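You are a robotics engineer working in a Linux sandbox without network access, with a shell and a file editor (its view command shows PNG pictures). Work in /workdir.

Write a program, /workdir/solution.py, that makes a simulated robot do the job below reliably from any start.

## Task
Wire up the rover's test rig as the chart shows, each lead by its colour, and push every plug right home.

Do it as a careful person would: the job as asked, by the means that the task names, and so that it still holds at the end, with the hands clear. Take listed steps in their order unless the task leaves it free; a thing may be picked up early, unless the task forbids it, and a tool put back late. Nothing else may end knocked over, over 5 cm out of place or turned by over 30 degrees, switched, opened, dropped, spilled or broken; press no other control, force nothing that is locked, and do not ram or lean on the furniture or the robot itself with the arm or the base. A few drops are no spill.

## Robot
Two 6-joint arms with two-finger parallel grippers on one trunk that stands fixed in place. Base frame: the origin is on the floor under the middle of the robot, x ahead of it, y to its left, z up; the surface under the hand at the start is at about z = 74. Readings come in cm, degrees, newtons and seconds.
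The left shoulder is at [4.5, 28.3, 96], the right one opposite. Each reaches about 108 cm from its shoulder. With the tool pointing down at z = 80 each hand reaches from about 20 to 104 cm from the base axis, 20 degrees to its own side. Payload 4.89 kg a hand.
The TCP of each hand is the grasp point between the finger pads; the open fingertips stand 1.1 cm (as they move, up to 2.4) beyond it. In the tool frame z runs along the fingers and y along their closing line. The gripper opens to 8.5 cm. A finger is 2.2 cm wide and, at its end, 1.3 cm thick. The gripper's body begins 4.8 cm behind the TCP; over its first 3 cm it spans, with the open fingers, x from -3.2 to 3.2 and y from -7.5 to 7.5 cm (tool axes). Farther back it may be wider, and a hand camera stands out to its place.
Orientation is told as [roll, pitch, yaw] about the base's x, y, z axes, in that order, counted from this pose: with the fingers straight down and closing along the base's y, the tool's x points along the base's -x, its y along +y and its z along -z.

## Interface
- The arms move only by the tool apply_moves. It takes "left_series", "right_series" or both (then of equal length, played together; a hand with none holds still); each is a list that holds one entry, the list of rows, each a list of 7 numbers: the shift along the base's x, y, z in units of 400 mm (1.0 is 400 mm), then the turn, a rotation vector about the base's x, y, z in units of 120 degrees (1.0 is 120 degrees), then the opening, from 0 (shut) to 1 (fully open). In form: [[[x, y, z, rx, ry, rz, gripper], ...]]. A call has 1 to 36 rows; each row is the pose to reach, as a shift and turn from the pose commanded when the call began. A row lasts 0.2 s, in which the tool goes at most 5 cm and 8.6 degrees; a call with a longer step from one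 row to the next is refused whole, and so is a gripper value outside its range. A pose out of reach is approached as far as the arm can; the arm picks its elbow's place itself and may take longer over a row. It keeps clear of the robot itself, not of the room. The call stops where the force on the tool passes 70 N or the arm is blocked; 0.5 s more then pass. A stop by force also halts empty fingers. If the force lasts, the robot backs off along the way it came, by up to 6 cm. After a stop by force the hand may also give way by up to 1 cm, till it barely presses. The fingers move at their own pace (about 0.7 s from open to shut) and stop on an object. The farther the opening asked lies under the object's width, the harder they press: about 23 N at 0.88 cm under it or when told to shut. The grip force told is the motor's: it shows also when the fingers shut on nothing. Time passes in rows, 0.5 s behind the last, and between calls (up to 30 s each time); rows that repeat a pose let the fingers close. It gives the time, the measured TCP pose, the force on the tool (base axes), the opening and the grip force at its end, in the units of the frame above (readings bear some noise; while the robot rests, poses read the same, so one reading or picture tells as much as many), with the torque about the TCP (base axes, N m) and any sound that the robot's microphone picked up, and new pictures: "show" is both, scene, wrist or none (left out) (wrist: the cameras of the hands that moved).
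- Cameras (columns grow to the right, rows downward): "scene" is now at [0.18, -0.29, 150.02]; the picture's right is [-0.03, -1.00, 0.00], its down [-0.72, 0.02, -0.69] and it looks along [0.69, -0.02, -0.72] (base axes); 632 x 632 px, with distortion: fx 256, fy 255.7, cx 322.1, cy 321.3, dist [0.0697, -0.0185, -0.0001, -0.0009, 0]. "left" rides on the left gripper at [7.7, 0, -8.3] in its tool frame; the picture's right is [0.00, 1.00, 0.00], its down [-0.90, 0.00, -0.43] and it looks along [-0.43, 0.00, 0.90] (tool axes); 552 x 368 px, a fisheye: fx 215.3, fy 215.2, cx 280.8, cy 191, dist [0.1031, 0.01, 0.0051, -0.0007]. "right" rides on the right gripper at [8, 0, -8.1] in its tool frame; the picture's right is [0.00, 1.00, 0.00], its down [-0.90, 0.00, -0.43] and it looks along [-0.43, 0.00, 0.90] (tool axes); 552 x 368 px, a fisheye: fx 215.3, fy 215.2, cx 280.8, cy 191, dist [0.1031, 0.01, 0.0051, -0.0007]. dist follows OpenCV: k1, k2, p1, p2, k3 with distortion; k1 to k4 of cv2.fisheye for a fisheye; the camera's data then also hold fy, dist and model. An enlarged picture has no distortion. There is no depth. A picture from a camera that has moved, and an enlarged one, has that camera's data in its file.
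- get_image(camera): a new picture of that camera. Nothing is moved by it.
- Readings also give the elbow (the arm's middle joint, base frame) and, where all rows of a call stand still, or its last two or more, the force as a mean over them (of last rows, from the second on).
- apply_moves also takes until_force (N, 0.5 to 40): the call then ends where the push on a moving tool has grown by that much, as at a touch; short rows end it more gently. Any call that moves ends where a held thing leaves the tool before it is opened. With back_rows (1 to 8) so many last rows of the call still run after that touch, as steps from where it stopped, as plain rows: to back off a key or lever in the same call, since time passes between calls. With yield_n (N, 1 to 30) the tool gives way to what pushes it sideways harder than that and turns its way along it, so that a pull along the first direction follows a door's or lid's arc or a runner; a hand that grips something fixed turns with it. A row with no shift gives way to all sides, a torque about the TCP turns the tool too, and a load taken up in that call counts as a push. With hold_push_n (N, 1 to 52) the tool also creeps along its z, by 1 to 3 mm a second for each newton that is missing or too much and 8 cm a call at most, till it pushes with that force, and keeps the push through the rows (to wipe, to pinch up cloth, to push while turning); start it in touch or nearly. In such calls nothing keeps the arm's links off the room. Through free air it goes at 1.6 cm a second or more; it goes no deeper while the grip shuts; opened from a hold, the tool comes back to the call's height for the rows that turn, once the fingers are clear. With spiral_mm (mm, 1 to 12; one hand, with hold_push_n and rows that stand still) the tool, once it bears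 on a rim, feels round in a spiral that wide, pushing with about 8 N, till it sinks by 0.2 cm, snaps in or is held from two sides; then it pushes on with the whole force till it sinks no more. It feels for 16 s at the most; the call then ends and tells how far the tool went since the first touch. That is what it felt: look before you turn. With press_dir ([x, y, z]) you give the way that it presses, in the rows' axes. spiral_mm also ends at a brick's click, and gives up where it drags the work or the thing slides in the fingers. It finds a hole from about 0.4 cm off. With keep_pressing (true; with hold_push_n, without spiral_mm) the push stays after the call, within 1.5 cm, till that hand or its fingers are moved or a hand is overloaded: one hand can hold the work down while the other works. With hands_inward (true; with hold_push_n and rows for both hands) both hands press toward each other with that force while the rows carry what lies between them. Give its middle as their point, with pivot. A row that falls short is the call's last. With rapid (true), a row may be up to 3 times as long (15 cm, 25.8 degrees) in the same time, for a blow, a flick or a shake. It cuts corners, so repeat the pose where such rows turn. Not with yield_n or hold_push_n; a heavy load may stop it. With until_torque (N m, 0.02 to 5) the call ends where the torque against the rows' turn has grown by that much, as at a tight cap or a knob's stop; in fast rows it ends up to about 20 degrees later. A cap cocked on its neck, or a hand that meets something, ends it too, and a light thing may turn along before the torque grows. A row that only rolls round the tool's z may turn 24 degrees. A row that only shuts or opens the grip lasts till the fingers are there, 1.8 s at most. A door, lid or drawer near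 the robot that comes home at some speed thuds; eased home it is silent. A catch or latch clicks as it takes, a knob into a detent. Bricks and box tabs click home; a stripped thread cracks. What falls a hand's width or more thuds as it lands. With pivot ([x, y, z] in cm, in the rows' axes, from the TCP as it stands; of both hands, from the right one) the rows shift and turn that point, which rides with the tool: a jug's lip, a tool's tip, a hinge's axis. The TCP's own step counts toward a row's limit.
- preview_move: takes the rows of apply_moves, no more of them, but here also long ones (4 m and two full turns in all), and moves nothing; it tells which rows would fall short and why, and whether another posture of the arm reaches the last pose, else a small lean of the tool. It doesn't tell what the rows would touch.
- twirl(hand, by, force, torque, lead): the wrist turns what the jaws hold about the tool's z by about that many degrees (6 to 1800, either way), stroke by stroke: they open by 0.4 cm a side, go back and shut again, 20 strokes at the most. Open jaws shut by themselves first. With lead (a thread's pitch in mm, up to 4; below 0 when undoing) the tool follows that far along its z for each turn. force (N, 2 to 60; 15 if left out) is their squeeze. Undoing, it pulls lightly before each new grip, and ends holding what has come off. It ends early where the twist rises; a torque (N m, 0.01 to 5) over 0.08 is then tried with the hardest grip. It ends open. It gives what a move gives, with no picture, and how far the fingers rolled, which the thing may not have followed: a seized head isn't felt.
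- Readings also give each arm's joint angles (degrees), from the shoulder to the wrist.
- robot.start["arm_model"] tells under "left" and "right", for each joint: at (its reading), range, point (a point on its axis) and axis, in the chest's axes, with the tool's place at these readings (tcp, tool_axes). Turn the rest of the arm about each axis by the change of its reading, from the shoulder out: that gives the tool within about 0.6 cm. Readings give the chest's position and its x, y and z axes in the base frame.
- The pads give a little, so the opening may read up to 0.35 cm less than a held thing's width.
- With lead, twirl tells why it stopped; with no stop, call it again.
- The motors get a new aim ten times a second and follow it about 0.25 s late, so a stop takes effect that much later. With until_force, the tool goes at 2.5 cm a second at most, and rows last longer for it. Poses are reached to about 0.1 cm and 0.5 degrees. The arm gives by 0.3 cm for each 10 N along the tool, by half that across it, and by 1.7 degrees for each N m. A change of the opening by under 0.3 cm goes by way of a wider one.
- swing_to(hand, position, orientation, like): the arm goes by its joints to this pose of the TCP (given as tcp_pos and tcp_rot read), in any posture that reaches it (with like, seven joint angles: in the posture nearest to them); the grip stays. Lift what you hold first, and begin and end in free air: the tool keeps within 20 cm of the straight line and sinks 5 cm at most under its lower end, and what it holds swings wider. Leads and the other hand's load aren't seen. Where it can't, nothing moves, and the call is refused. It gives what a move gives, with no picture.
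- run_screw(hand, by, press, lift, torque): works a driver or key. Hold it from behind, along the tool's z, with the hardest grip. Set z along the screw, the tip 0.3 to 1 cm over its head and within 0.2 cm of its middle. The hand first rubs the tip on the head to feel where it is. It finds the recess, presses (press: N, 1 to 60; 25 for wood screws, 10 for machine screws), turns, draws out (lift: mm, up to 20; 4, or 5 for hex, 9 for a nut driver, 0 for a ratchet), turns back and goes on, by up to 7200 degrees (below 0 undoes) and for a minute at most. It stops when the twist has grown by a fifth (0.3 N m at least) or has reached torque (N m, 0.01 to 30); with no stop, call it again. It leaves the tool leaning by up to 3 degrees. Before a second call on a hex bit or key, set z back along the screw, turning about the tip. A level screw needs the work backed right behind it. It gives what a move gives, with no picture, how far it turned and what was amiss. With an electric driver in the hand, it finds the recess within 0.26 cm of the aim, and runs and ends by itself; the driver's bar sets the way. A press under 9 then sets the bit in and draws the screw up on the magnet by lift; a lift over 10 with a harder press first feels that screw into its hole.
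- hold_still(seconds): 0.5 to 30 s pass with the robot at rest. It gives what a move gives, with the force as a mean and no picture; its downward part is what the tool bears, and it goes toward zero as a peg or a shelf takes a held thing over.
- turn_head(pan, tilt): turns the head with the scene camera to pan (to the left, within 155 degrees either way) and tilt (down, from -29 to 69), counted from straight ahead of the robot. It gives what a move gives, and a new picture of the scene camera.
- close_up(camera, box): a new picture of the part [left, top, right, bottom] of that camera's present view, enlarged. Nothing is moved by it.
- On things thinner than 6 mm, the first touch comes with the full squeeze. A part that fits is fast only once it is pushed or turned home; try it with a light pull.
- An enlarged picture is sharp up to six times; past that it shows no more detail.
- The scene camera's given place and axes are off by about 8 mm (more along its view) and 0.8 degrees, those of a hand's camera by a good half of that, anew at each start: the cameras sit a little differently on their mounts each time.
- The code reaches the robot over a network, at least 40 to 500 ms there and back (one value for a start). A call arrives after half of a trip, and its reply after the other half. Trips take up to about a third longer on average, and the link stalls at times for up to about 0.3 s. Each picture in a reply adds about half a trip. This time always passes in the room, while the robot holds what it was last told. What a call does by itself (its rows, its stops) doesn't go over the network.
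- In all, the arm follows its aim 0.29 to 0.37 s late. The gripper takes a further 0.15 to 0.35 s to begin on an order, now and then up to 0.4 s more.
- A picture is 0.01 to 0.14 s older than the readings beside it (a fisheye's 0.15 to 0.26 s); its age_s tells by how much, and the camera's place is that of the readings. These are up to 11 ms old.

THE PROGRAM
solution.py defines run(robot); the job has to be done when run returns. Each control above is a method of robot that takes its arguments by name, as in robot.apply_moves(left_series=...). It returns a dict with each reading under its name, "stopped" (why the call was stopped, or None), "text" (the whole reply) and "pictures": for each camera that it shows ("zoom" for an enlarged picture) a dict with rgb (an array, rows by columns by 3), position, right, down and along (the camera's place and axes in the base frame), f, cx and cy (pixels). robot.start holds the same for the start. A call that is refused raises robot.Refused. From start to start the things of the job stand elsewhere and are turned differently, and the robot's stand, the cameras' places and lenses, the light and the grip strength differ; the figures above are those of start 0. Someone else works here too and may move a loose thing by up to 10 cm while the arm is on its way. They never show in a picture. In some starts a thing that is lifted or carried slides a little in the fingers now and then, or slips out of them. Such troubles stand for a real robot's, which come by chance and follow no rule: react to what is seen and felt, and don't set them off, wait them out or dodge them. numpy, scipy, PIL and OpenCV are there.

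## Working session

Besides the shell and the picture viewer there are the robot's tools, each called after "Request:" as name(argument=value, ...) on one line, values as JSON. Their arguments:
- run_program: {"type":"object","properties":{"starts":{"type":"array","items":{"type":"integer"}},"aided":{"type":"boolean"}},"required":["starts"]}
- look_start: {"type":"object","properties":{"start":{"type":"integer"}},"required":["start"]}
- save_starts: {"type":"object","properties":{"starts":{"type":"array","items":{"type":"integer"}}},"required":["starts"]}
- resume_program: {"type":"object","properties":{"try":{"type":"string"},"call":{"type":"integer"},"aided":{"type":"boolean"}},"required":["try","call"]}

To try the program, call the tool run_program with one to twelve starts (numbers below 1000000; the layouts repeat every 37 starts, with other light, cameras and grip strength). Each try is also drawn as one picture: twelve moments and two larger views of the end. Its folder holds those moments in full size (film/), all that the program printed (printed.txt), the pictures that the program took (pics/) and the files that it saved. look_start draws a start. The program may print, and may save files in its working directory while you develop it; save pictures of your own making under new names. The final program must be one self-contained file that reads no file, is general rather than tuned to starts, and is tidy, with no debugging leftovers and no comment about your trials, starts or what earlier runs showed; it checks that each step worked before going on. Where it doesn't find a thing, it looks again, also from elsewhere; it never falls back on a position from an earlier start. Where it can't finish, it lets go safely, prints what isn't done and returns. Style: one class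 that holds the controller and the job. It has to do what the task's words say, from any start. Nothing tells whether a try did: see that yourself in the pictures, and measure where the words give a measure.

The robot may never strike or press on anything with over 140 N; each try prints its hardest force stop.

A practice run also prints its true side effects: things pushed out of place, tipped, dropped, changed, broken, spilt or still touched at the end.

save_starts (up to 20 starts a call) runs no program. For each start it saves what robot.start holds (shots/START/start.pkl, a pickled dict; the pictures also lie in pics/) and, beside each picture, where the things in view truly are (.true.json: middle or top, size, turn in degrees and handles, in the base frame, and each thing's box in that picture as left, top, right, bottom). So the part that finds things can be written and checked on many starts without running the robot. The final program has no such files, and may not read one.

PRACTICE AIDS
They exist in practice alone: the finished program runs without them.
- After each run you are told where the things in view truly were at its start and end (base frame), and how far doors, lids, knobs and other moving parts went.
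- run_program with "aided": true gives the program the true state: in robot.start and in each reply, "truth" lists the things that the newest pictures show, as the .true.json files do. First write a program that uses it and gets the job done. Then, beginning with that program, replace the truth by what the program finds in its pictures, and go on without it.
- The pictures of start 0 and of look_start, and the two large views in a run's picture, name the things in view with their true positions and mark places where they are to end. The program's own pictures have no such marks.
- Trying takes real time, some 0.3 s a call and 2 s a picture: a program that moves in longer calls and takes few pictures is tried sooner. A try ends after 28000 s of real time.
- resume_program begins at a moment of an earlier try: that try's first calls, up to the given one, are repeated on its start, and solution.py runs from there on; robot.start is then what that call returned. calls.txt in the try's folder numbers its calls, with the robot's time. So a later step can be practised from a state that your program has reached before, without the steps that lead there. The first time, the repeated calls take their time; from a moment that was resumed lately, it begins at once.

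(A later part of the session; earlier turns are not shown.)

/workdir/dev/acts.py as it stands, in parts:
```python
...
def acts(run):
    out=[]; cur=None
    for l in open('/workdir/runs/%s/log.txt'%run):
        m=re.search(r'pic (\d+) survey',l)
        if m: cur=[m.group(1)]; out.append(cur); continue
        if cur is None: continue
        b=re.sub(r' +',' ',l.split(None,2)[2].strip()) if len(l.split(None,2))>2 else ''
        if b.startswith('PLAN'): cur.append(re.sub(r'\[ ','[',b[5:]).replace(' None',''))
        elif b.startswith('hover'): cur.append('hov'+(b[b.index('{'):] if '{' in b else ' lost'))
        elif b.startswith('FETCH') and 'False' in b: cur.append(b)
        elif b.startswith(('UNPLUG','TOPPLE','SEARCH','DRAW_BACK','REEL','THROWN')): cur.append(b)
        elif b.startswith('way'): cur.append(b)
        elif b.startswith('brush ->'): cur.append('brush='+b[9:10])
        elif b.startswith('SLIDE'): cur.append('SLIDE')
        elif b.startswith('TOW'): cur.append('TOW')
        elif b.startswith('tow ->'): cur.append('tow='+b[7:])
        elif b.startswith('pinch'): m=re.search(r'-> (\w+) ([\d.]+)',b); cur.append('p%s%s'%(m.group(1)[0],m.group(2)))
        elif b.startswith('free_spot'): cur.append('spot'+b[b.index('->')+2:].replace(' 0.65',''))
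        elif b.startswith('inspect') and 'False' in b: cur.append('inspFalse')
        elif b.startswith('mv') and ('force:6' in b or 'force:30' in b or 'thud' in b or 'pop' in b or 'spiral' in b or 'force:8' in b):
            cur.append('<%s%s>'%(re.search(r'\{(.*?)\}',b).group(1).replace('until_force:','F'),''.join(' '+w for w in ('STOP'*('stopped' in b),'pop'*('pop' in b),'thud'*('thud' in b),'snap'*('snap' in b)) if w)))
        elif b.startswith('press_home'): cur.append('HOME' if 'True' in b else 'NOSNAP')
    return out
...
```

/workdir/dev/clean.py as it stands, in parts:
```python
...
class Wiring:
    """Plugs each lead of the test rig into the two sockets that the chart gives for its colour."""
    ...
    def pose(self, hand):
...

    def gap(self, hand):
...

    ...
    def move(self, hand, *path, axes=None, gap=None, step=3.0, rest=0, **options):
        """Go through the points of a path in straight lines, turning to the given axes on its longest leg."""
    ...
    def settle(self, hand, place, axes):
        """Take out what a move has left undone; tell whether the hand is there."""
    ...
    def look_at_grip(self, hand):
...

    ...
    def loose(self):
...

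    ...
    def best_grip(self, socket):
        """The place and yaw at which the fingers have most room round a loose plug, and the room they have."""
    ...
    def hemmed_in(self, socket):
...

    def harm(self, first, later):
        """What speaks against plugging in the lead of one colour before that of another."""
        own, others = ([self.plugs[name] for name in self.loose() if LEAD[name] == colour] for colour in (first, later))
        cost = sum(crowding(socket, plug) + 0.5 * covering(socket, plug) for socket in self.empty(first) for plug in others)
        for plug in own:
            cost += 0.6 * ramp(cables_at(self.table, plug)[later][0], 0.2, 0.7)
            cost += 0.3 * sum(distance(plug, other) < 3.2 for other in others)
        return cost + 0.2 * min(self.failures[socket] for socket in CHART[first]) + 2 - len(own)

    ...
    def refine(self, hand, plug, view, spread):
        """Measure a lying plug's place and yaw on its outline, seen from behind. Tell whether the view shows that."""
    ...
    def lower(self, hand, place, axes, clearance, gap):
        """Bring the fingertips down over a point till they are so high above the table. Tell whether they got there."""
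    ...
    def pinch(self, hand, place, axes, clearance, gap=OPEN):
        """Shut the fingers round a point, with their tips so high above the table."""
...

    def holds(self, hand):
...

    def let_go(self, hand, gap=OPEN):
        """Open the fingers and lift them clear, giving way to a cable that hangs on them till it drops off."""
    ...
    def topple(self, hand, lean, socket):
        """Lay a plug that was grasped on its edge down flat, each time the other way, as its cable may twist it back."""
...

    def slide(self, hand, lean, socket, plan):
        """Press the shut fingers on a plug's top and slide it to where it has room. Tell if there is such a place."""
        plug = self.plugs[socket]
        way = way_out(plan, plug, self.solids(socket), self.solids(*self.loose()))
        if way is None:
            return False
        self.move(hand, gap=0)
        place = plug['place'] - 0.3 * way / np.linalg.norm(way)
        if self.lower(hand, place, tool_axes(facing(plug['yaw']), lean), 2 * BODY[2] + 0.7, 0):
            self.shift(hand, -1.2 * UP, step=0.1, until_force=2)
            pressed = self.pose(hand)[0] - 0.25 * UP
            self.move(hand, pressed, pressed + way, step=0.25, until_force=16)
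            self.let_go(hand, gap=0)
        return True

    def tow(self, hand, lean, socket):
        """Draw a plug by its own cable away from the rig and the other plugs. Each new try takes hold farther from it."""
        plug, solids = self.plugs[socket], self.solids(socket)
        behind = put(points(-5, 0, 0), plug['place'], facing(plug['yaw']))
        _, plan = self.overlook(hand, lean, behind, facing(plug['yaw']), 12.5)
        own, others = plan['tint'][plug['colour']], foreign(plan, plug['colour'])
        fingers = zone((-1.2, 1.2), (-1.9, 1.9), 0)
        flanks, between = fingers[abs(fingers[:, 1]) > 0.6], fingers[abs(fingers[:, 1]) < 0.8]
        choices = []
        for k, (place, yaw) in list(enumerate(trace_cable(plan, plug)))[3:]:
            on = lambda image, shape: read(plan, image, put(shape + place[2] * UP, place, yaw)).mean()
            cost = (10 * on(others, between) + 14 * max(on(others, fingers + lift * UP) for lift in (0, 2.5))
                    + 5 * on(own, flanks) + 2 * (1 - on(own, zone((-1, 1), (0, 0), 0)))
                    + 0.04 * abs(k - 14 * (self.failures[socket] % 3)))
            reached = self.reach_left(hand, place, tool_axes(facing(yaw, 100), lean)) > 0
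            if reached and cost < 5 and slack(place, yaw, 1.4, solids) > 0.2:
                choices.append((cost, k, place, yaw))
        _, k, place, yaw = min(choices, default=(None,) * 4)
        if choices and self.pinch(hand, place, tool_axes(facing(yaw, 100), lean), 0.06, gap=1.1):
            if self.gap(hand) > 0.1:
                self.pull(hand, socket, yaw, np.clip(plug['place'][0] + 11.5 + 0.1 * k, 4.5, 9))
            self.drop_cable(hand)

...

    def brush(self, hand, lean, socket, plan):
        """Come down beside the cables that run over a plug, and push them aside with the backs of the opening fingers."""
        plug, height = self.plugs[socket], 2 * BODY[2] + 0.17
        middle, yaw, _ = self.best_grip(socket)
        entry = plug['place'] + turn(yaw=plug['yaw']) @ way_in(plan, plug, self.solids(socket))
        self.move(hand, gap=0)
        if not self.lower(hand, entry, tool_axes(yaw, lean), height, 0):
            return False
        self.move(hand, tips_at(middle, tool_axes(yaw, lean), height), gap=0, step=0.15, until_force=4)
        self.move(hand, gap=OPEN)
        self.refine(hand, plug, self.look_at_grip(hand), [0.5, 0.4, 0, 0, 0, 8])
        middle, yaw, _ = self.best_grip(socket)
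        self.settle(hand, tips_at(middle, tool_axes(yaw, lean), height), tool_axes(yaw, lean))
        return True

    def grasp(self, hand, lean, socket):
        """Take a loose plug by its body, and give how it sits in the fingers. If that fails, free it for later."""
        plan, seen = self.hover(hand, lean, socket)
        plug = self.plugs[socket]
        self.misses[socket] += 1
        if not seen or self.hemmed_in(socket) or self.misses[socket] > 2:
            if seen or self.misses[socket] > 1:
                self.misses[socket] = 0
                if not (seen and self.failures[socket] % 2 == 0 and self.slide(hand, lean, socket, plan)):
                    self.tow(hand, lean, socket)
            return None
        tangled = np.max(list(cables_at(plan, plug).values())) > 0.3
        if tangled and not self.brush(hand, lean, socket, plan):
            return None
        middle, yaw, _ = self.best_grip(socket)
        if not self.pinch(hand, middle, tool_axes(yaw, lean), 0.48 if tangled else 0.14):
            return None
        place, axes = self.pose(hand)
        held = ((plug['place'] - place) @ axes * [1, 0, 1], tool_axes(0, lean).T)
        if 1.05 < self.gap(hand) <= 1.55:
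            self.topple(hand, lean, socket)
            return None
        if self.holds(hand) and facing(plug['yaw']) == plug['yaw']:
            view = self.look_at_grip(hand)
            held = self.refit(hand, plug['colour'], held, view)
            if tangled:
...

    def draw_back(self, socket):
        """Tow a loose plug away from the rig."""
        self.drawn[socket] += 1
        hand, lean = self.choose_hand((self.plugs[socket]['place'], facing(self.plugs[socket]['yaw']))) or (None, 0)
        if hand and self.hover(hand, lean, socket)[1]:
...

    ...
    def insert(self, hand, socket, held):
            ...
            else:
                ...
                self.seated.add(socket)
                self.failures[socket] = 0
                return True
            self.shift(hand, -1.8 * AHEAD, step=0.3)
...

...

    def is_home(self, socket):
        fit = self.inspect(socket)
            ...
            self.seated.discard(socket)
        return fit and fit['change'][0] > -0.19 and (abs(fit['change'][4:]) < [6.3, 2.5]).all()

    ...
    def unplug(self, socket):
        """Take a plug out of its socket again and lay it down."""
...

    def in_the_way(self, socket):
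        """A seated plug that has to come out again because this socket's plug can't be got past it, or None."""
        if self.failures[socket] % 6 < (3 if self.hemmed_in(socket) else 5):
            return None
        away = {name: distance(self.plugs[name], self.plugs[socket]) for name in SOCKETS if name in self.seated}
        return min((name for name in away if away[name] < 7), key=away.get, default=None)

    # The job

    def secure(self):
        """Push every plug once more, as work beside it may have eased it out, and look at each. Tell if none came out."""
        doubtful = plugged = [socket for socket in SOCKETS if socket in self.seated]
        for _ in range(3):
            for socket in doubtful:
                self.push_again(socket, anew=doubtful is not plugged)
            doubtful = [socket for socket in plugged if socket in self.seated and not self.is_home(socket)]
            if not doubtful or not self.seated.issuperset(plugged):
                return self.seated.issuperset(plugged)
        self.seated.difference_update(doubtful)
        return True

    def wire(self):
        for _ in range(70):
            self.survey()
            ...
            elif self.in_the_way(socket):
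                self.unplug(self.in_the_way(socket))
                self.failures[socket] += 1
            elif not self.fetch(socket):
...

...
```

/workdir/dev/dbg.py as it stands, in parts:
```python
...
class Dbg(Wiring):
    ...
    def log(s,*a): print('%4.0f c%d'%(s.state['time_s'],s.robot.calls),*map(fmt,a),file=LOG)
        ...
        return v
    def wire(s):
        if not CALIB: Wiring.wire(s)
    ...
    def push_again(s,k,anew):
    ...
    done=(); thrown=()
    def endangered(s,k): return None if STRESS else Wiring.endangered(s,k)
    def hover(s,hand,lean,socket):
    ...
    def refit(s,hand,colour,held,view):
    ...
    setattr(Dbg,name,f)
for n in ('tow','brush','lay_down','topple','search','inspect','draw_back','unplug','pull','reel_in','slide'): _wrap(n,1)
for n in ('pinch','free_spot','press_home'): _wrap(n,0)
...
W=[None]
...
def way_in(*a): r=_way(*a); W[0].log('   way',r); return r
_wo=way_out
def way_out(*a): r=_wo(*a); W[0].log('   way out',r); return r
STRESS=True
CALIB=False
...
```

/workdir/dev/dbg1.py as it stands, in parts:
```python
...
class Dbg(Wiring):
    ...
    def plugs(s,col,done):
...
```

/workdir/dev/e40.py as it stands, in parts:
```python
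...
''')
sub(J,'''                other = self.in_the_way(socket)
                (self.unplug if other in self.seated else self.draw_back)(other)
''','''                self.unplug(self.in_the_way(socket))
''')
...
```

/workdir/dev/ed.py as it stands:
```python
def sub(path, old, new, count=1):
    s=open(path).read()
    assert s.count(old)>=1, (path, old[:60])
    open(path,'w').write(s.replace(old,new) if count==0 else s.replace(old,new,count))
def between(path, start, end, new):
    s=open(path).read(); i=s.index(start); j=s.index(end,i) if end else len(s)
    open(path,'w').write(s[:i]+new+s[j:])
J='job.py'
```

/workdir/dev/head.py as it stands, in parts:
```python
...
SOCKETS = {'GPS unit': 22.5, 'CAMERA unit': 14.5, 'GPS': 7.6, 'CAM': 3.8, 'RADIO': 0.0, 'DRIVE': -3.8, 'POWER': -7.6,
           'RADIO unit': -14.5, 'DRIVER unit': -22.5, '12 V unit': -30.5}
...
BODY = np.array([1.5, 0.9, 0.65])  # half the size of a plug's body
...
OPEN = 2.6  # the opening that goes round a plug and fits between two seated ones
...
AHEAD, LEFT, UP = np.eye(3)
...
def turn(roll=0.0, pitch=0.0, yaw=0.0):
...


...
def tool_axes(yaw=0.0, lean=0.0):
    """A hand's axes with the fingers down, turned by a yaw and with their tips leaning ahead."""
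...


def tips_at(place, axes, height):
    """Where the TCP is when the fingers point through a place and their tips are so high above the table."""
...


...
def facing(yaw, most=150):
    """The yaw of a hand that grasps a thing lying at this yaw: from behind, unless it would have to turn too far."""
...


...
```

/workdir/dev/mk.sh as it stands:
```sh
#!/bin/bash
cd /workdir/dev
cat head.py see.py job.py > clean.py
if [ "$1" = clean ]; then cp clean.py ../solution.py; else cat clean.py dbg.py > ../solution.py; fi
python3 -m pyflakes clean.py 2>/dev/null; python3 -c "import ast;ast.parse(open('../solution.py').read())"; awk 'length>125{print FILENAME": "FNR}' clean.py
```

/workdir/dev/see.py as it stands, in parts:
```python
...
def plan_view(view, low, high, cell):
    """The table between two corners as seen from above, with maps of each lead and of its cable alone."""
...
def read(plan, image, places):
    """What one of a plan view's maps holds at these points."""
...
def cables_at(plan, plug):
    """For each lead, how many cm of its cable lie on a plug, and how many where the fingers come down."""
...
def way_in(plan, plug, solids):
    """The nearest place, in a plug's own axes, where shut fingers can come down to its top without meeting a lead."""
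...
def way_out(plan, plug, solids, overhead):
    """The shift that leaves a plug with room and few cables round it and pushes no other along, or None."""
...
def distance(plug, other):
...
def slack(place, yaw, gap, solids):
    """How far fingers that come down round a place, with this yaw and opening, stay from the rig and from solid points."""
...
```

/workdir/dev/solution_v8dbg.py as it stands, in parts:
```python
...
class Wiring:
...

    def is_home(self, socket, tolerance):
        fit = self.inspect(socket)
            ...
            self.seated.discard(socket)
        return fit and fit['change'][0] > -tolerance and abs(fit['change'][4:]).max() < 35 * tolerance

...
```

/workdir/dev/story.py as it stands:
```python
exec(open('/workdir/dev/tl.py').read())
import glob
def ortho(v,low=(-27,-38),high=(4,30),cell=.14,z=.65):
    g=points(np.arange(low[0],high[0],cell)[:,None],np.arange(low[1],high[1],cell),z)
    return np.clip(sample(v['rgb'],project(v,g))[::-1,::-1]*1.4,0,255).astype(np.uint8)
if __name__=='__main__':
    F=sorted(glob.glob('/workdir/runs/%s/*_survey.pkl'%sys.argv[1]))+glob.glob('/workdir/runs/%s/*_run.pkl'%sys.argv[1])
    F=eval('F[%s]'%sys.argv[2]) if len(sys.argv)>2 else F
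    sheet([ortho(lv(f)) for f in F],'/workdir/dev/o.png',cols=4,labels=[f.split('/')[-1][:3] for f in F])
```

View /workdir/dev/o.png

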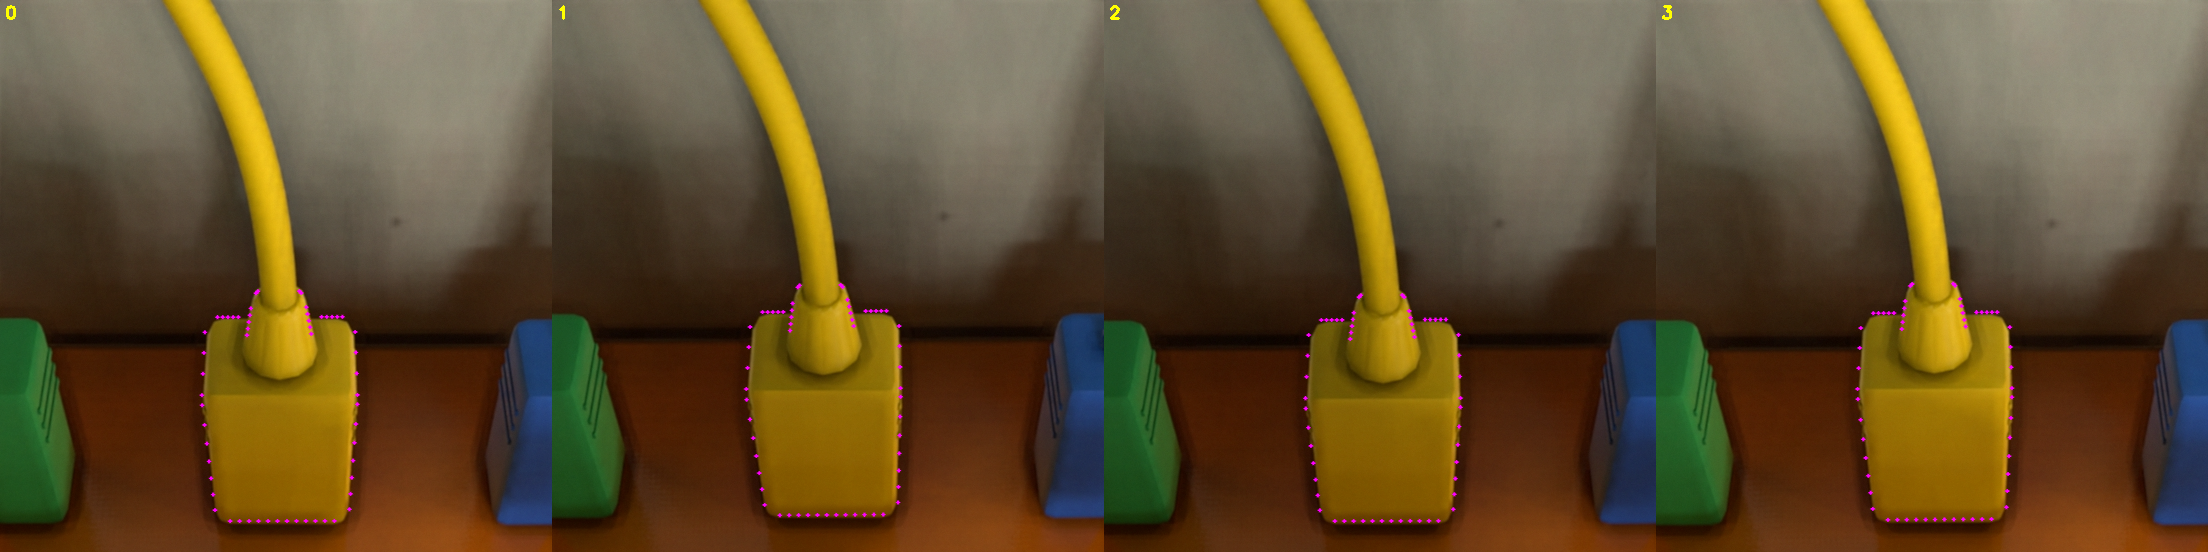

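```bash
cd /workdir/dev; cp see_v9.py see.py; cp head_v9.py head.py; cat > e42.py <<'EOF'
exec(open('ed.py').read())
between(J,'    def slide(self','    def tow(self','')
sub(J,'''                if not (seen and self.failures[socket] % 2 == 0 and self.slide(hand, lean, socket, plan)):
                    self.tow(hand, lean, socket)
''','''                self.tow(hand, lean, socket)
''')
sub(J,'''    def harm(self, first, later):''','''    def way_along(self, socket):
        """The nearest free point on a plug's axis from which open fingers meet only loose plugs on their way to it."""
        plug, solids, fixed = self.plugs[socket], self.solids(socket), self.solids(*self.loose())
        for along in sorted(np.arange(-3.5, 5.1, 0.25), key=lambda along: max(along, -2 * along)):
            entry, yaw = plug['place'] + along * turn(yaw=plug['yaw'])[:, 0], facing(plug['yaw'])
            path = np.linspace(entry, plug['place'], 6)
            if slack(entry, yaw, OPEN, solids) > 0.2 and all(slack(place, yaw, OPEN, fixed) > 0 for place in path):
                return entry
        return None

    def harm(self, first, later):''')
between(J,'    def brush(self','    def draw_back','''    def brush(self, hand, lean, socket, plan):
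        """Come down beside the cables that run over a plug, and push them aside with the backs of the opening fingers."""
        plug, height = self.plugs[socket], 2 * BODY[2] + 0.17
        middle, yaw, _ = self.best_grip(socket)
        entry = plug['place'] + turn(yaw=plug['yaw']) @ way_in(plan, plug, self.solids(socket))
        self.move(hand, gap=0)
        if not self.lower(hand, entry, tool_axes(yaw, lean), height, 0):
            return False
        self.move(hand, tips_at(middle, tool_axes(yaw, lean), height), gap=0, step=0.15, until_force=4)
        self.move(hand, gap=OPEN)
        self.refine(hand, plug, self.look_at_grip(hand), [0.5, 0.4, 0, 0, 0, 8])
        middle, yaw, _ = self.best_grip(socket)
        self.settle(hand, tips_at(middle, tool_axes(yaw, lean), height), tool_axes(yaw, lean))
        return True

    def plough(self, hand, lean, socket):
        """Come down open in line with a plug and go along it, pushing off the loose plugs that lie close beside it."""
        plug = self.plugs[socket]
        axes = tool_axes(facing(plug['yaw']), lean)
        if not self.lower(hand, self.way_along(socket), axes, 0.48, OPEN):
            return False
        for name in self.loose():
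            if name != socket and distance(self.plugs[name], plug) < 6:
                del self.plugs[name]
        for _ in range(4):
            aim = plug['place']
            self.move(hand, tips_at(aim, axes, 0.48), step=0.2, until_force=4)
            self.refine(hand, plug, self.look_at_grip(hand), [1.2, 0.3, 0, 0, 0, 8])
            if np.linalg.norm(plug['place'] - aim) < 0.35:
                break
        return True

    def grasp(self, hand, lean, socket):
        """Take a loose plug by its body, and give how it sits in the fingers. If that fails, free it for later."""
        plan, seen = self.hover(hand, lean, socket)
        plug, hemmed = self.plugs[socket], self.hemmed_in(socket)
        self.misses[socket] += 1
        if not seen or (hemmed and self.way_along(socket) is None) or self.misses[socket] > 2:
            if seen or self.misses[socket] > 1:
                self.misses[socket] = 0
                self.tow(hand, lean, socket)
            return None
        tangled = hemmed or np.max(list(cables_at(plan, plug).values())) > 0.3
        if tangled and not (self.plough(hand, lean, socket) if hemmed else self.brush(hand, lean, socket, plan)):
            return None
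        middle, yaw, _ = self.best_grip(socket)
        if not self.pinch(hand, middle, tool_axes(yaw, lean), 0.48 if tangled else 0.14):
            return None
        place, axes = self.pose(hand)
        held = ((plug['place'] - place) @ axes * [1, 0, 1], tool_axes(0, lean).T)
        if 1.05 < self.gap(hand) <= 1.55:
            self.topple(hand, lean, socket)
            return None
        if self.holds(hand) and facing(plug['yaw']) == plug['yaw']:
            view = self.look_at_grip(hand)
            held = self.refit(hand, plug['colour'], held, view)
            if tangled:
                plan = plan_view(view, plug['place'][:2] - 6, plug['place'][:2] + 6, 0.06)
                held = held if max(lengths[0] for lengths in cables_at(plan, plug).values()) < 0.8 else None
        if not held or not self.holds(hand):
            self.let_go(hand)
            return None
        if tangled:
            back = place + 0.3 * UP - 2.5 * turn(yaw=plug['yaw'])[:, 0]
            self.move(hand, place + 0.3 * UP, back, step=0.4, until_force=3)
        self.misses[socket] = 0
        return held

''')
between(J,'    def in_the_way','    # The job','''    def in_the_way(self, socket):
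        """Another plug that has to make way because this socket's plug can't be got past it, or None."""
        hemmed = self.hemmed_in(socket)
        if self.failures[socket] % 6 < (3 if hemmed else 5):
            return None
        away = {name: distance(plug, self.plugs[socket]) for name, plug in self.plugs.items() if name != socket}
        near = [name for name in away if away[name] < (7 if name in self.seated else 4 * hemmed)]
        return min(near, key=away.get, default=None)

''')
sub(J,'''                self.unplug(self.in_the_way(socket))
''','''                other = self.in_the_way(socket)
                (self.unplug if other in self.seated else self.fetch)(other)
''')
sub(J,'''                self.failures[socket] = 0
''','''                self.failures = {name: min(count, 9) * (name != socket) for name, count in self.failures.items()}
''')
sub(J,'''    def is_home(self, socket):''','''    def is_home(self, socket, tolerance):''')
sub(J,"fit['change'][0] > -0.19","fit['change'][0] > -tolerance")
between(J,'    def secure(self','    def wire','''    def secure(self):
        """Push every plug once more, as work beside it may have eased it out, and look at each. Tell if none came out."""
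        doubtful = plugged = [socket for socket in SOCKETS if socket in self.seated]
        for anew in (False, True, True):
            for socket in doubtful:
                self.push_again(socket, anew)
            doubtful = [socket for socket in plugged if socket in self.seated
                        and not self.is_home(socket, 0.28 if anew and socket in doubtful else 0.19)]
            if not doubtful or not self.seated.issuperset(plugged):
                return self.seated.issuperset(plugged)
        self.seated.difference_update(doubtful)
        return True

''')
sub('dbg.py',"'reel_in','slide')","'reel_in','plough')")
sub('dbg.py',"_wo=way_out\ndef way_out(*a): r=_wo(*a); W[0].log('   way out',r); return r\n","")
sub('dbg.py',"    def endangered(s,k)","    def way_along(s,k):\n        r=Wiring.way_along(s,k); p=s.plugs[k]\n        if sys._getframe(1).f_code.co_name=='grasp': s.log('   way along',None if r is None else float((r-p['place'])@turn(yaw=p['yaw'])[:,0]))\n        return r\n    def endangered(s,k)")
sub('acts.py',"b.startswith('SLIDE'): cur.append('SLIDE')","b.startswith('plough ->'): cur.append('PLOUGH='+b[10:11])")
EOF
python3 e42.py; ./mk.sh
```

```text
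(no output)
```

Request:
run_program(starts=[124,87,161,198,81,91], aided=true)

```text
start 124: the program ran to its end; ended at 1102 s after 482 calls; force stops 0; side effects: none; picture: runs/028_start124/film.png
truly, at the start (base frame, cm): white lead middle [62.9, 10.7, 74.3]; white plug middle [75.6, 13.4, 74.6], turned -97.0 degrees; white plug middle [74.9, 7.8, 74.6], turned -97.0 degrees; blue lead middle [53.9, 10.2, 74.2]; blue plug middle [65.7, 15.0, 74.6], turned -80.0 degrees; blue plug middle [66.6, 9.5, 74.6], turned -80.0 degrees; yellow lead middle [66.9, -15.9, 74.4]; yellow plug middle [77.8, -10.0, 74.6], turned -75.0 degrees; yellow plug middle [79.9, -14.0, 74.6], turned -74.0 degrees; green lead middle [64.7, -0.8, 74.3]; green plug middle [77.6, 0.9, 74.6], turned -95.0 degrees; green plug middle [77.1, -4.7, 74.6], turned -95.0 degrees; red lead middle [66.3, -21.5, 74.3]; red plug middle [79.1, -21.6, 74.6], turned -102.0 degrees; red plug middle [77.8, -27.0, 74.6], turned -103.0 degrees
truly, at the end (base frame, cm): white lead middle [71.0, 15.6, 75.4]; white plug middle [82.9, 24.0, 76.8], turned -90.0 degrees; white plug middle [82.9, 9.1, 76.8], turned -90.0 degrees; blue lead middle [70.8, 11.6, 75.3]; blue plug middle [82.9, 16.0, 76.8], turned -90.0 degrees; blue plug middle [82.9, 5.3, 76.8], turned -90.0 degrees; yellow lead middle [71.5, -8.2, 75.4]; yellow plug middle [83.1, 1.5, 76.8], turned -90.0 degrees; yellow plug middle [83.1, -13.0, 76.8], turned -90.0 degrees; green lead middle [71.3, -11.6, 75.4]; green plug middle [83.1, -2.3, 76.8], turned -90.0 degrees; green plug middle [83.1, -21.0, 76.8], turned -90.0 degrees; red lead middle [71.8, -17.4, 75.5]; red plug middle [83.0, -6.1, 76.8], turned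 -90.0 degrees; red plug middle [83.0, -29.0, 76.8], turned -90.0 degrees
stress False throw False
All ten plugs are home.
t=1102 ['RADIO unit']

start 87: the program ran to its end; ended at 1122 s after 475 calls; force stops 0; side effects: none; picture: runs/028_start87/film.png
truly, at the start (base frame, cm): white lead middle [62.9, 10.7, 74.3]; white plug middle [75.6, 13.4, 74.6], turned -97.0 degrees; white plug middle [74.9, 7.8, 74.6], turned -97.0 degrees; blue lead middle [53.9, 10.2, 74.2]; blue plug middle [65.7, 15.0, 74.6], turned -80.0 degrees; blue plug middle [66.6, 9.5, 74.6], turned -80.0 degrees; yellow lead middle [66.9, -15.9, 74.4]; yellow plug middle [77.8, -10.0, 74.6], turned -75.0 degrees; yellow plug middle [79.9, -14.0, 74.6], turned -74.0 degrees; green lead middle [64.7, -0.8, 74.3]; green plug middle [77.6, 0.9, 74.6], turned -95.0 degrees; green plug middle [77.1, -4.7, 74.6], turned -95.0 degrees; red lead middle [66.3, -21.5, 74.3]; red plug middle [79.1, -21.6, 74.6], turned -102.0 degrees; red plug middle [77.8, -27.0, 74.6], turned -103.0 degrees
truly, at the end (base frame, cm): white lead middle [71.0, 15.6, 75.4]; white plug middle [82.9, 24.0, 76.8], turned -90.0 degrees; white plug middle [82.9, 9.1, 76.8], turned -90.0 degrees; blue lead middle [70.8, 11.6, 75.1]; blue plug middle [82.9, 16.0, 76.7], turned -90.0 degrees; blue plug middle [82.9, 5.3, 76.8], turned -90.0 degrees; yellow lead middle [71.6, -8.3, 75.4]; yellow plug middle [83.1, 1.5, 76.8], turned -90.0 degrees; yellow plug middle [83.1, -13.0, 76.8], turned -90.0 degrees; green lead middle [71.3, -11.6, 75.4]; green plug middle [83.1, -2.3, 76.8], turned -90.0 degrees; green plug middle [83.1, -21.0, 76.8], turned -90.0 degrees; red lead middle [71.9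, -17.3, 75.4]; red plug middle [83.0, -6.1, 76.8], turned -90.0 degrees; red plug middle [83.0, -29.0, 76.8], turned -90.0 degrees
stress False throw False
All ten plugs are home.
t=1121 ['RADIO unit']

start 161: the program ran to its end; ended at 1052 s after 462 calls; force stops 0; side effects: none; picture: runs/028_start161/film.png
truly, at the start (base frame, cm): white lead middle [62.9, 10.7, 74.3]; white plug middle [75.6, 13.4, 74.6], turned -97.0 degrees; white plug middle [74.9, 7.8, 74.6], turned -97.0 degrees; blue lead middle [53.9, 10.2, 74.2]; blue plug middle [65.7, 15.0, 74.6], turned -80.0 degrees; blue plug middle [66.6, 9.5, 74.6], turned -80.0 degrees; yellow lead middle [66.9, -15.9, 74.4]; yellow plug middle [77.8, -10.0, 74.6], turned -75.0 degrees; yellow plug middle [79.9, -14.0, 74.6], turned -74.0 degrees; green lead middle [64.7, -0.8, 74.3]; green plug middle [77.6, 0.9, 74.6], turned -95.0 degrees; green plug middle [77.1, -4.7, 74.6], turned -95.0 degrees; red lead middle [66.3, -21.5, 74.3]; red plug middle [79.1, -21.6, 74.6], turned -102.0 degrees; red plug middle [77.8, -27.0, 74.6], turned -103.0 degrees
truly, at the end (base frame, cm): white lead middle [71.0, 15.6, 75.5]; white plug middle [83.0, 24.0, 76.8], turned -90.0 degrees; white plug middle [82.9, 9.1, 76.8], turned -90.0 degrees; blue lead middle [70.8, 11.6, 75.4]; blue plug middle [82.9, 16.0, 76.8], turned -90.0 degrees; blue plug middle [82.9, 5.3, 76.8], turned -90.0 degrees; yellow lead middle [71.7, -8.4, 75.4]; yellow plug middle [83.1, 1.5, 76.8], turned -90.0 degrees; yellow plug middle [83.2, -13.0, 76.8], turned -90.0 degrees; green lead middle [71.3, -11.8, 75.4]; green plug middle [83.1, -2.3, 76.8], turned -90.0 degrees; green plug middle [83.1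, -21.0, 76.8], turned -90.0 degrees; red lead middle [71.9, -17.4, 75.4]; red plug middle [83.0, -6.1, 76.8], turned -90.0 degrees; red plug middle [83.0, -29.0, 76.8], turned -90.0 degrees
stress False throw False
All ten plugs are home.
t=1052 ['RADIO unit']

start 198: the program ran to its end; ended at 975 s after 483 calls; force stops 0; side effects: none; picture: runs/028_start198/film.png
truly, at the start (base frame, cm): white lead middle [62.9, 10.7, 74.3]; white plug middle [75.6, 13.4, 74.6], turned -97.0 degrees; white plug middle [74.9, 7.8, 74.6], turned -97.0 degrees; blue lead middle [53.9, 10.2, 74.2]; blue plug middle [65.7, 15.0, 74.6], turned -80.0 degrees; blue plug middle [66.6, 9.5, 74.6], turned -80.0 degrees; yellow lead middle [66.9, -15.9, 74.4]; yellow plug middle [77.8, -10.0, 74.6], turned -75.0 degrees; yellow plug middle [79.9, -14.0, 74.6], turned -74.0 degrees; green lead middle [64.7, -0.8, 74.3]; green plug middle [77.6, 0.9, 74.6], turned -95.0 degrees; green plug middle [77.1, -4.7, 74.6], turned -95.0 degrees; red lead middle [66.3, -21.5, 74.3]; red plug middle [79.1, -21.6, 74.6], turned -102.0 degrees; red plug middle [77.8, -27.0, 74.6], turned -103.0 degrees
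truly, at the end (base frame, cm): white lead middle [71.0, 15.7, 75.4]; white plug middle [83.0, 24.0, 76.8], turned -90.0 degrees; white plug middle [82.9, 9.1, 76.8], turned -90.0 degrees; blue lead middle [70.7, 11.4, 75.2]; blue plug middle [82.9, 16.0, 76.7], turned -90.0 degrees; blue plug middle [82.9, 5.3, 76.8], turned -90.0 degrees; yellow lead middle [71.4, -7.8, 75.3]; yellow plug middle [83.1, 1.5, 76.8], turned -90.0 degrees; yellow plug middle [83.1, -13.0, 76.8], turned -90.0 degrees; green lead middle [71.3, -11.1, 75.4]; green plug middle [83.1, -2.3, 76.8], turned -90.0 degrees; green plug middle [83.1, -21.0, 76.8], turned -90.0 degrees; red lead middle [71.8, -17.4, 75.4]; red plug middle [83.0, -6.1, 76.8], turned -90.0 degrees; red plug middle [83.0, -29.0, 76.8], turned -90.0 degrees
stress False throw False
All ten plugs are home.
t=975 ['RADIO unit']

start 81: the program ran to its end; ended at 990 s after 508 calls; force stops 0; side effects: none; picture: runs/028_start81/film.png
truly, at the start (base frame, cm): white lead middle [71.2, 21.1, 74.3]; white plug middle [83.9, 20.9, 74.6], turned -103.0 degrees; white plug middle [82.6, 15.5, 74.6], turned -103.0 degrees; blue lead middle [63.0, 25.7, 74.4]; blue plug middle [75.8, 25.7, 74.6], turned -103.0 degrees; blue plug middle [74.5, 20.2, 74.6], turned -104.0 degrees; yellow lead middle [63.0, -8.5, 74.3]; yellow plug middle [75.6, -2.3, 74.6], turned -67.0 degrees; yellow plug middle [73.4, -5.7, 74.6], turned -52.0 degrees; green lead middle [72.6, 3.3, 74.3]; green plug middle [84.4, 2.9, 74.6], turned -89.0 degrees; green plug middle [84.5, -2.7, 74.6], turned -89.0 degrees; red lead middle [72.1, -15.8, 74.3]; red plug middle [84.8, -14.1, 74.6], turned -95.0 degrees; red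 plug middle [84.1, -19.5, 74.6], turned -100.0 degrees
truly, at the end (base frame, cm): white lead middle [76.0, 26.1, 75.3]; white plug middle [87.9, 34.0, 76.8], turned -90.0 degrees; white plug middle [87.9, 19.1, 76.8], turned -90.0 degrees; blue lead middle [75.8, 20.1, 75.2]; blue plug middle [87.9, 26.0, 76.8], turned -90.0 degrees; blue plug middle [87.9, 15.3, 76.8], turned -90.0 degrees; yellow lead middle [77.4, 0.6, 75.5]; yellow plug middle [88.1, 11.5, 76.8], turned -90.0 degrees; yellow plug middle [88.1, -3.0, 76.8], turned -90.0 degrees; green lead middle [77.0, 0.3, 75.3]; green plug middle [88.1, 7.7, 76.8], turned -90.0 degrees; green plug middle [88.1, -11.0, 76.9], turned -90.0 degrees; red lead middle [81.3, -2.5, 76.0]; red plug middle [88.0, 3.9, 76.8], turned -90.0 degrees; red plug middle [88.0, -19.0, 76.8], turned -90.0 degrees
stress True throw False
All ten plugs are home.
t=990 ['DRIVE', 'DRIVER unit', 'GPS unit']

start 91: the program ran to its end; ended at 1168 s after 525 calls; force stops 0; side effects: none; picture: runs/028_start91/film.png
truly, at the start (base frame, cm): white lead middle [59.7, 13.1, 74.3]; white plug middle [71.1, 18.9, 74.6], turned -76.0 degrees; white plug middle [72.5, 13.5, 74.6], turned -76.0 degrees; blue lead middle [62.7, 33.1, 74.3]; blue plug middle [75.3, 34.7, 74.6], turned -96.0 degrees; blue plug middle [74.8, 29.1, 74.6], turned -96.0 degrees; yellow lead middle [56.1, -8.5, 74.4]; yellow plug middle [68.7, -5.6, 74.6], turned -87.0 degrees; yellow plug middle [68.7, -11.0, 74.7], turned -92.0 degrees; green lead middle [62.1, 0.0, 74.3]; green plug middle [72.5, 7.7, 74.6], turned -66.0 degrees; green plug middle [74.8, 2.6, 74.6], turned -66.0 degrees; red lead middle [60.8, -15.5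, 74.4]; red plug middle [73.3, -15.5, 74.6], turned -100.0 degrees; red plug middle [72.5, -21.1, 74.6], turned -101.0 degrees
truly, at the end (base frame, cm): white lead middle [65.9, 21.3, 75.5]; white plug middle [77.9, 29.0, 76.8], turned -90.0 degrees; white plug middle [77.9, 14.1, 76.8], turned -90.0 degrees; blue lead middle [65.8, 16.6, 75.3]; blue plug middle [77.9, 21.0, 76.8], turned -90.0 degrees; blue plug middle [78.0, 10.3, 76.8], turned -90.0 degrees; yellow lead middle [69.9, -4.7, 75.7]; yellow plug middle [78.1, 6.5, 76.8], turned -90.0 degrees; yellow plug middle [78.1, -8.0, 76.8], turned -90.0 degrees; green lead middle [66.3, -6.6, 75.5]; green plug middle [78.1, 2.7, 76.8], turned -90.0 degrees; green plug middle [78.1, -16.0, 76.8], turned -89.0 degrees; red lead middle [69.4, -12.6, 75.8]; red plug middle [78.0, -1.2, 76.8], turned -88.0 degrees; red plug middle [78.0, -24.0, 76.8], turned -90.0 degrees
stress True throw False
All ten plugs are home.
t=1168 ['DRIVER unit', 'DRIVER unit', 'DRIVER unit', 'DRIVER unit']
```

```bash
cd /workdir/dev; for f in head see job dbg; do cp $f.py ${f}_v10.py; done; for s in 124 87 161 198 81 91; do echo == $s; python3 acts.py 028_start$s | grep "along" | cut -c1-250; done; grep -A3 "INSPECT POWER" ../runs/028_start91/log.txt | grep "inspect ->"; grep END ../runs/028_start91/log.txt | cut -c100-; python3 story.py 028_start91 -8:
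```

```text
== 124
36 (RADIO unit) y[-6.25 -19.5 ] y0 s0.80 {risk:0.00 room:-0.90} hov{red:[0. 4.45] green:[0. 3.27]} hem grip [-0.12 0.2 0. ] 0.98 -0.87 way along None TOW pT0.31 tow=None
39 (RADIO unit) y[-10.5 -16.25] y-24 s0.80 {risk:0.00 room:-0.97} hov{red:[0. 2.89] green:[0. 3.02]} hem grip [-0.12 -0. 0. ] -23.74 -1.00 way along 3.00 PLOUGH=T pT1.80 HOME
== 87
36 (RADIO unit) y[-6.38 -19.5 ] y0 s0.78 {risk:0.00 room:-1.04} hov{red:[0. 1.42] green:[0. 2.56]} hem grip [-0.12 0. 0. ] 1.31 -0.97 way along None TOW pT0.35 tow=None
39 (RADIO unit) y[-11.25 -16. ] y-18 s0.78 {risk:0.00 room:-1.07} hov{red:[0. 3.23] green:[0. 3.24]} hem grip [-0.12 -0. 0. ] -19.82 -1.06 way along 3.75 PLOUGH=T pT1.81 HOME
== 161
36 (RADIO unit) y[-6.75 -19.62] y0 s0.72 {risk:0.00 room:-0.91} hov{red:[0. 7.52] green:[0. 4.21] white:[0. 0.39]} hem grip [-0.12 0. 0. ] 1.15 -1.00 way along None TOW pT0.32 tow=None
39 (RADIO unit) y[-11.75 -15.88] y-15 s0.72 {risk:0.00 room:-0.98} hov{red:[0. 4.85] green:[0. 3.91]} hem grip [-0.12 -0. 0. ] -17.61 -1.05 way along 4.25 PLOUGH=T pT1.78 <F6.80 STOP> HOME
== 198
37 (RADIO unit) y[-5.75 -19.5 ] y0 s0.80 {risk:0.00 room:-1.07} hov{red:[0. 0.53] green:[0. 2.29]} hem grip [-0.12 -0. 0. ] 0.47 -1.06 way along None TOW pT0.32 tow=None
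40 (RADIO unit) y[-9.62 -16.38] y-24 s0.78 {risk:0.00 room:-1.10} hov{red:[0. 0.32] green:[0. 1.79]} hem grip [-0.12 0. 0. ] -23.01 -1.07 way along 3.00 PLOUGH=T pT1.81 HOME
== 81
9 (RADIO) y[-13.62 -13.88] y21 s0.71 {risk:0.00 room:0.17} hov{red:[0. 4.33] yellow:[0. 0.38] green:[0. 2.68] white:[0. 0.12]} hem grip [-0.12 0. 0. ] 31.79 -0.17 way along 0.75 PLOUGH=T pT1.78 HOME
28 (DRIVE) g[-4.75 -8.75] y3 s0.72 {risk:1.61 room:-0.46} hov{red:[0. 4.61]} hem grip [-0.9 0. 0. ] 13.31 -0.32 way along None TOW pT0.27 tow=None
31 (DRIVER unit) g[-9.25 -12.25] y6 s0.70 {risk:0.98 room:-0.67} hov{red:[0. 3.49] yellow:[0. 4.56] green:[0. 0.22]} hem grip [-0.12 -0.2 0. ] 6.40 -0.73 way along 1.75 PLOUGH=F
48 (GPS unit) w[-3.62 9.5 ] y-27 s0.76 {risk:0.00 room:-0.40} hov{white:[0. 4.27]} hem grip [-0.9 0.2 0. ] -24.01 -0.49 way along None TOW pT0.29 tow=None
== 91
37 (DRIVER unit) g[-5.12 -0.38] y36 s0.74 {risk:3.64 room:-1.00} hov{yellow:[3.07 1.63] green:[0. 0.3] white:[0. 0.3]} hem grip [-0.12 0. 0. ] 34.92 -0.97 way along None TOW pT0.28 tow=None
1017 c457   inspect -> fit0.88 [-0.19 -0.02 -0.02  0.    1.65  6.26]
1153 c517   inspect -> fit0.89 [ 0.05 -0.03  0.    0.   -0.41  1.8 ]
t:0 12 V unit:0} ((w [-1.38 22.52  2.83] 0 90) (w [-1.44  7.62  2.83] 0 90) (b [-1.42 14.52  2.83] 0 90) (b [-1.36  3.82  2.83] 0 90) (y [-1.47  0.02  2.83] 0 91) (y [ -1.53 -14.48   2.83] 0 90) (g [-1.49 -3.78  2.83] 0 90) (g [ -1.56 -22.48   2.83] 1 90) (r [-1.45 -7.68  2.83] 2 90) (r [ -1.54 -30.48   2.83] 0 90))
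```

View /workdir/dev/o.png

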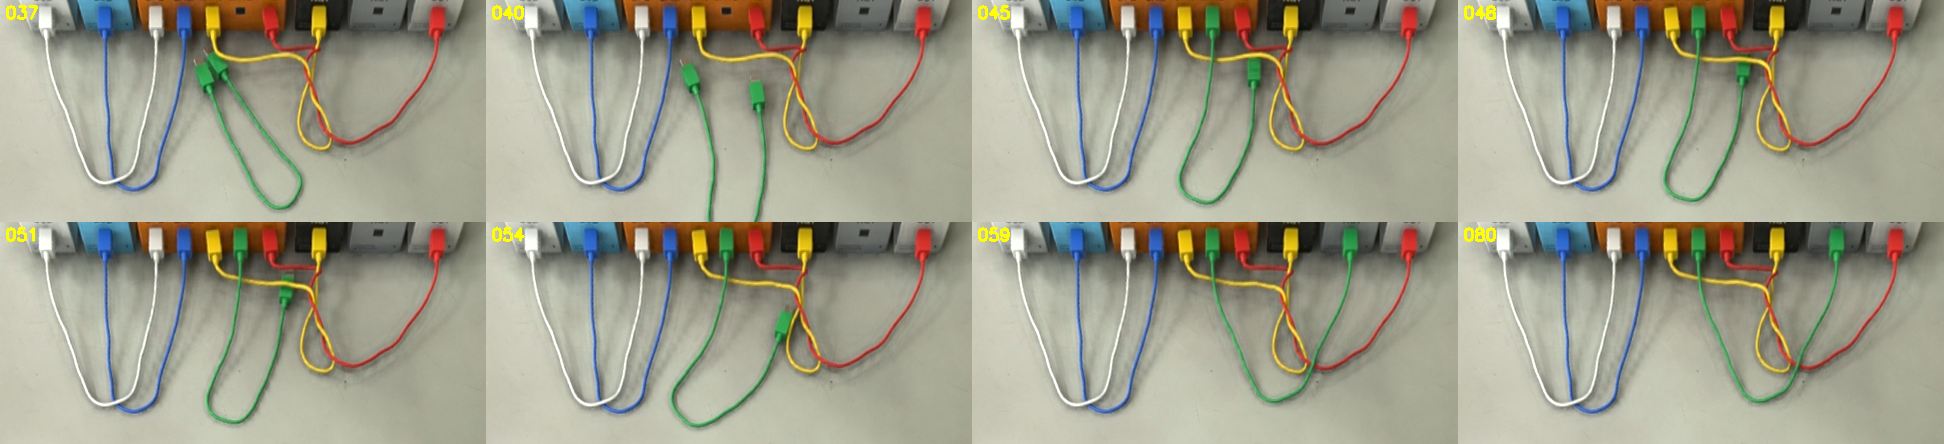

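```bash
cd /workdir/dev; sed -i 's/^STRESS=True/STRESS=False/' dbg.py; ./mk.sh
```

```text
(no output)
```

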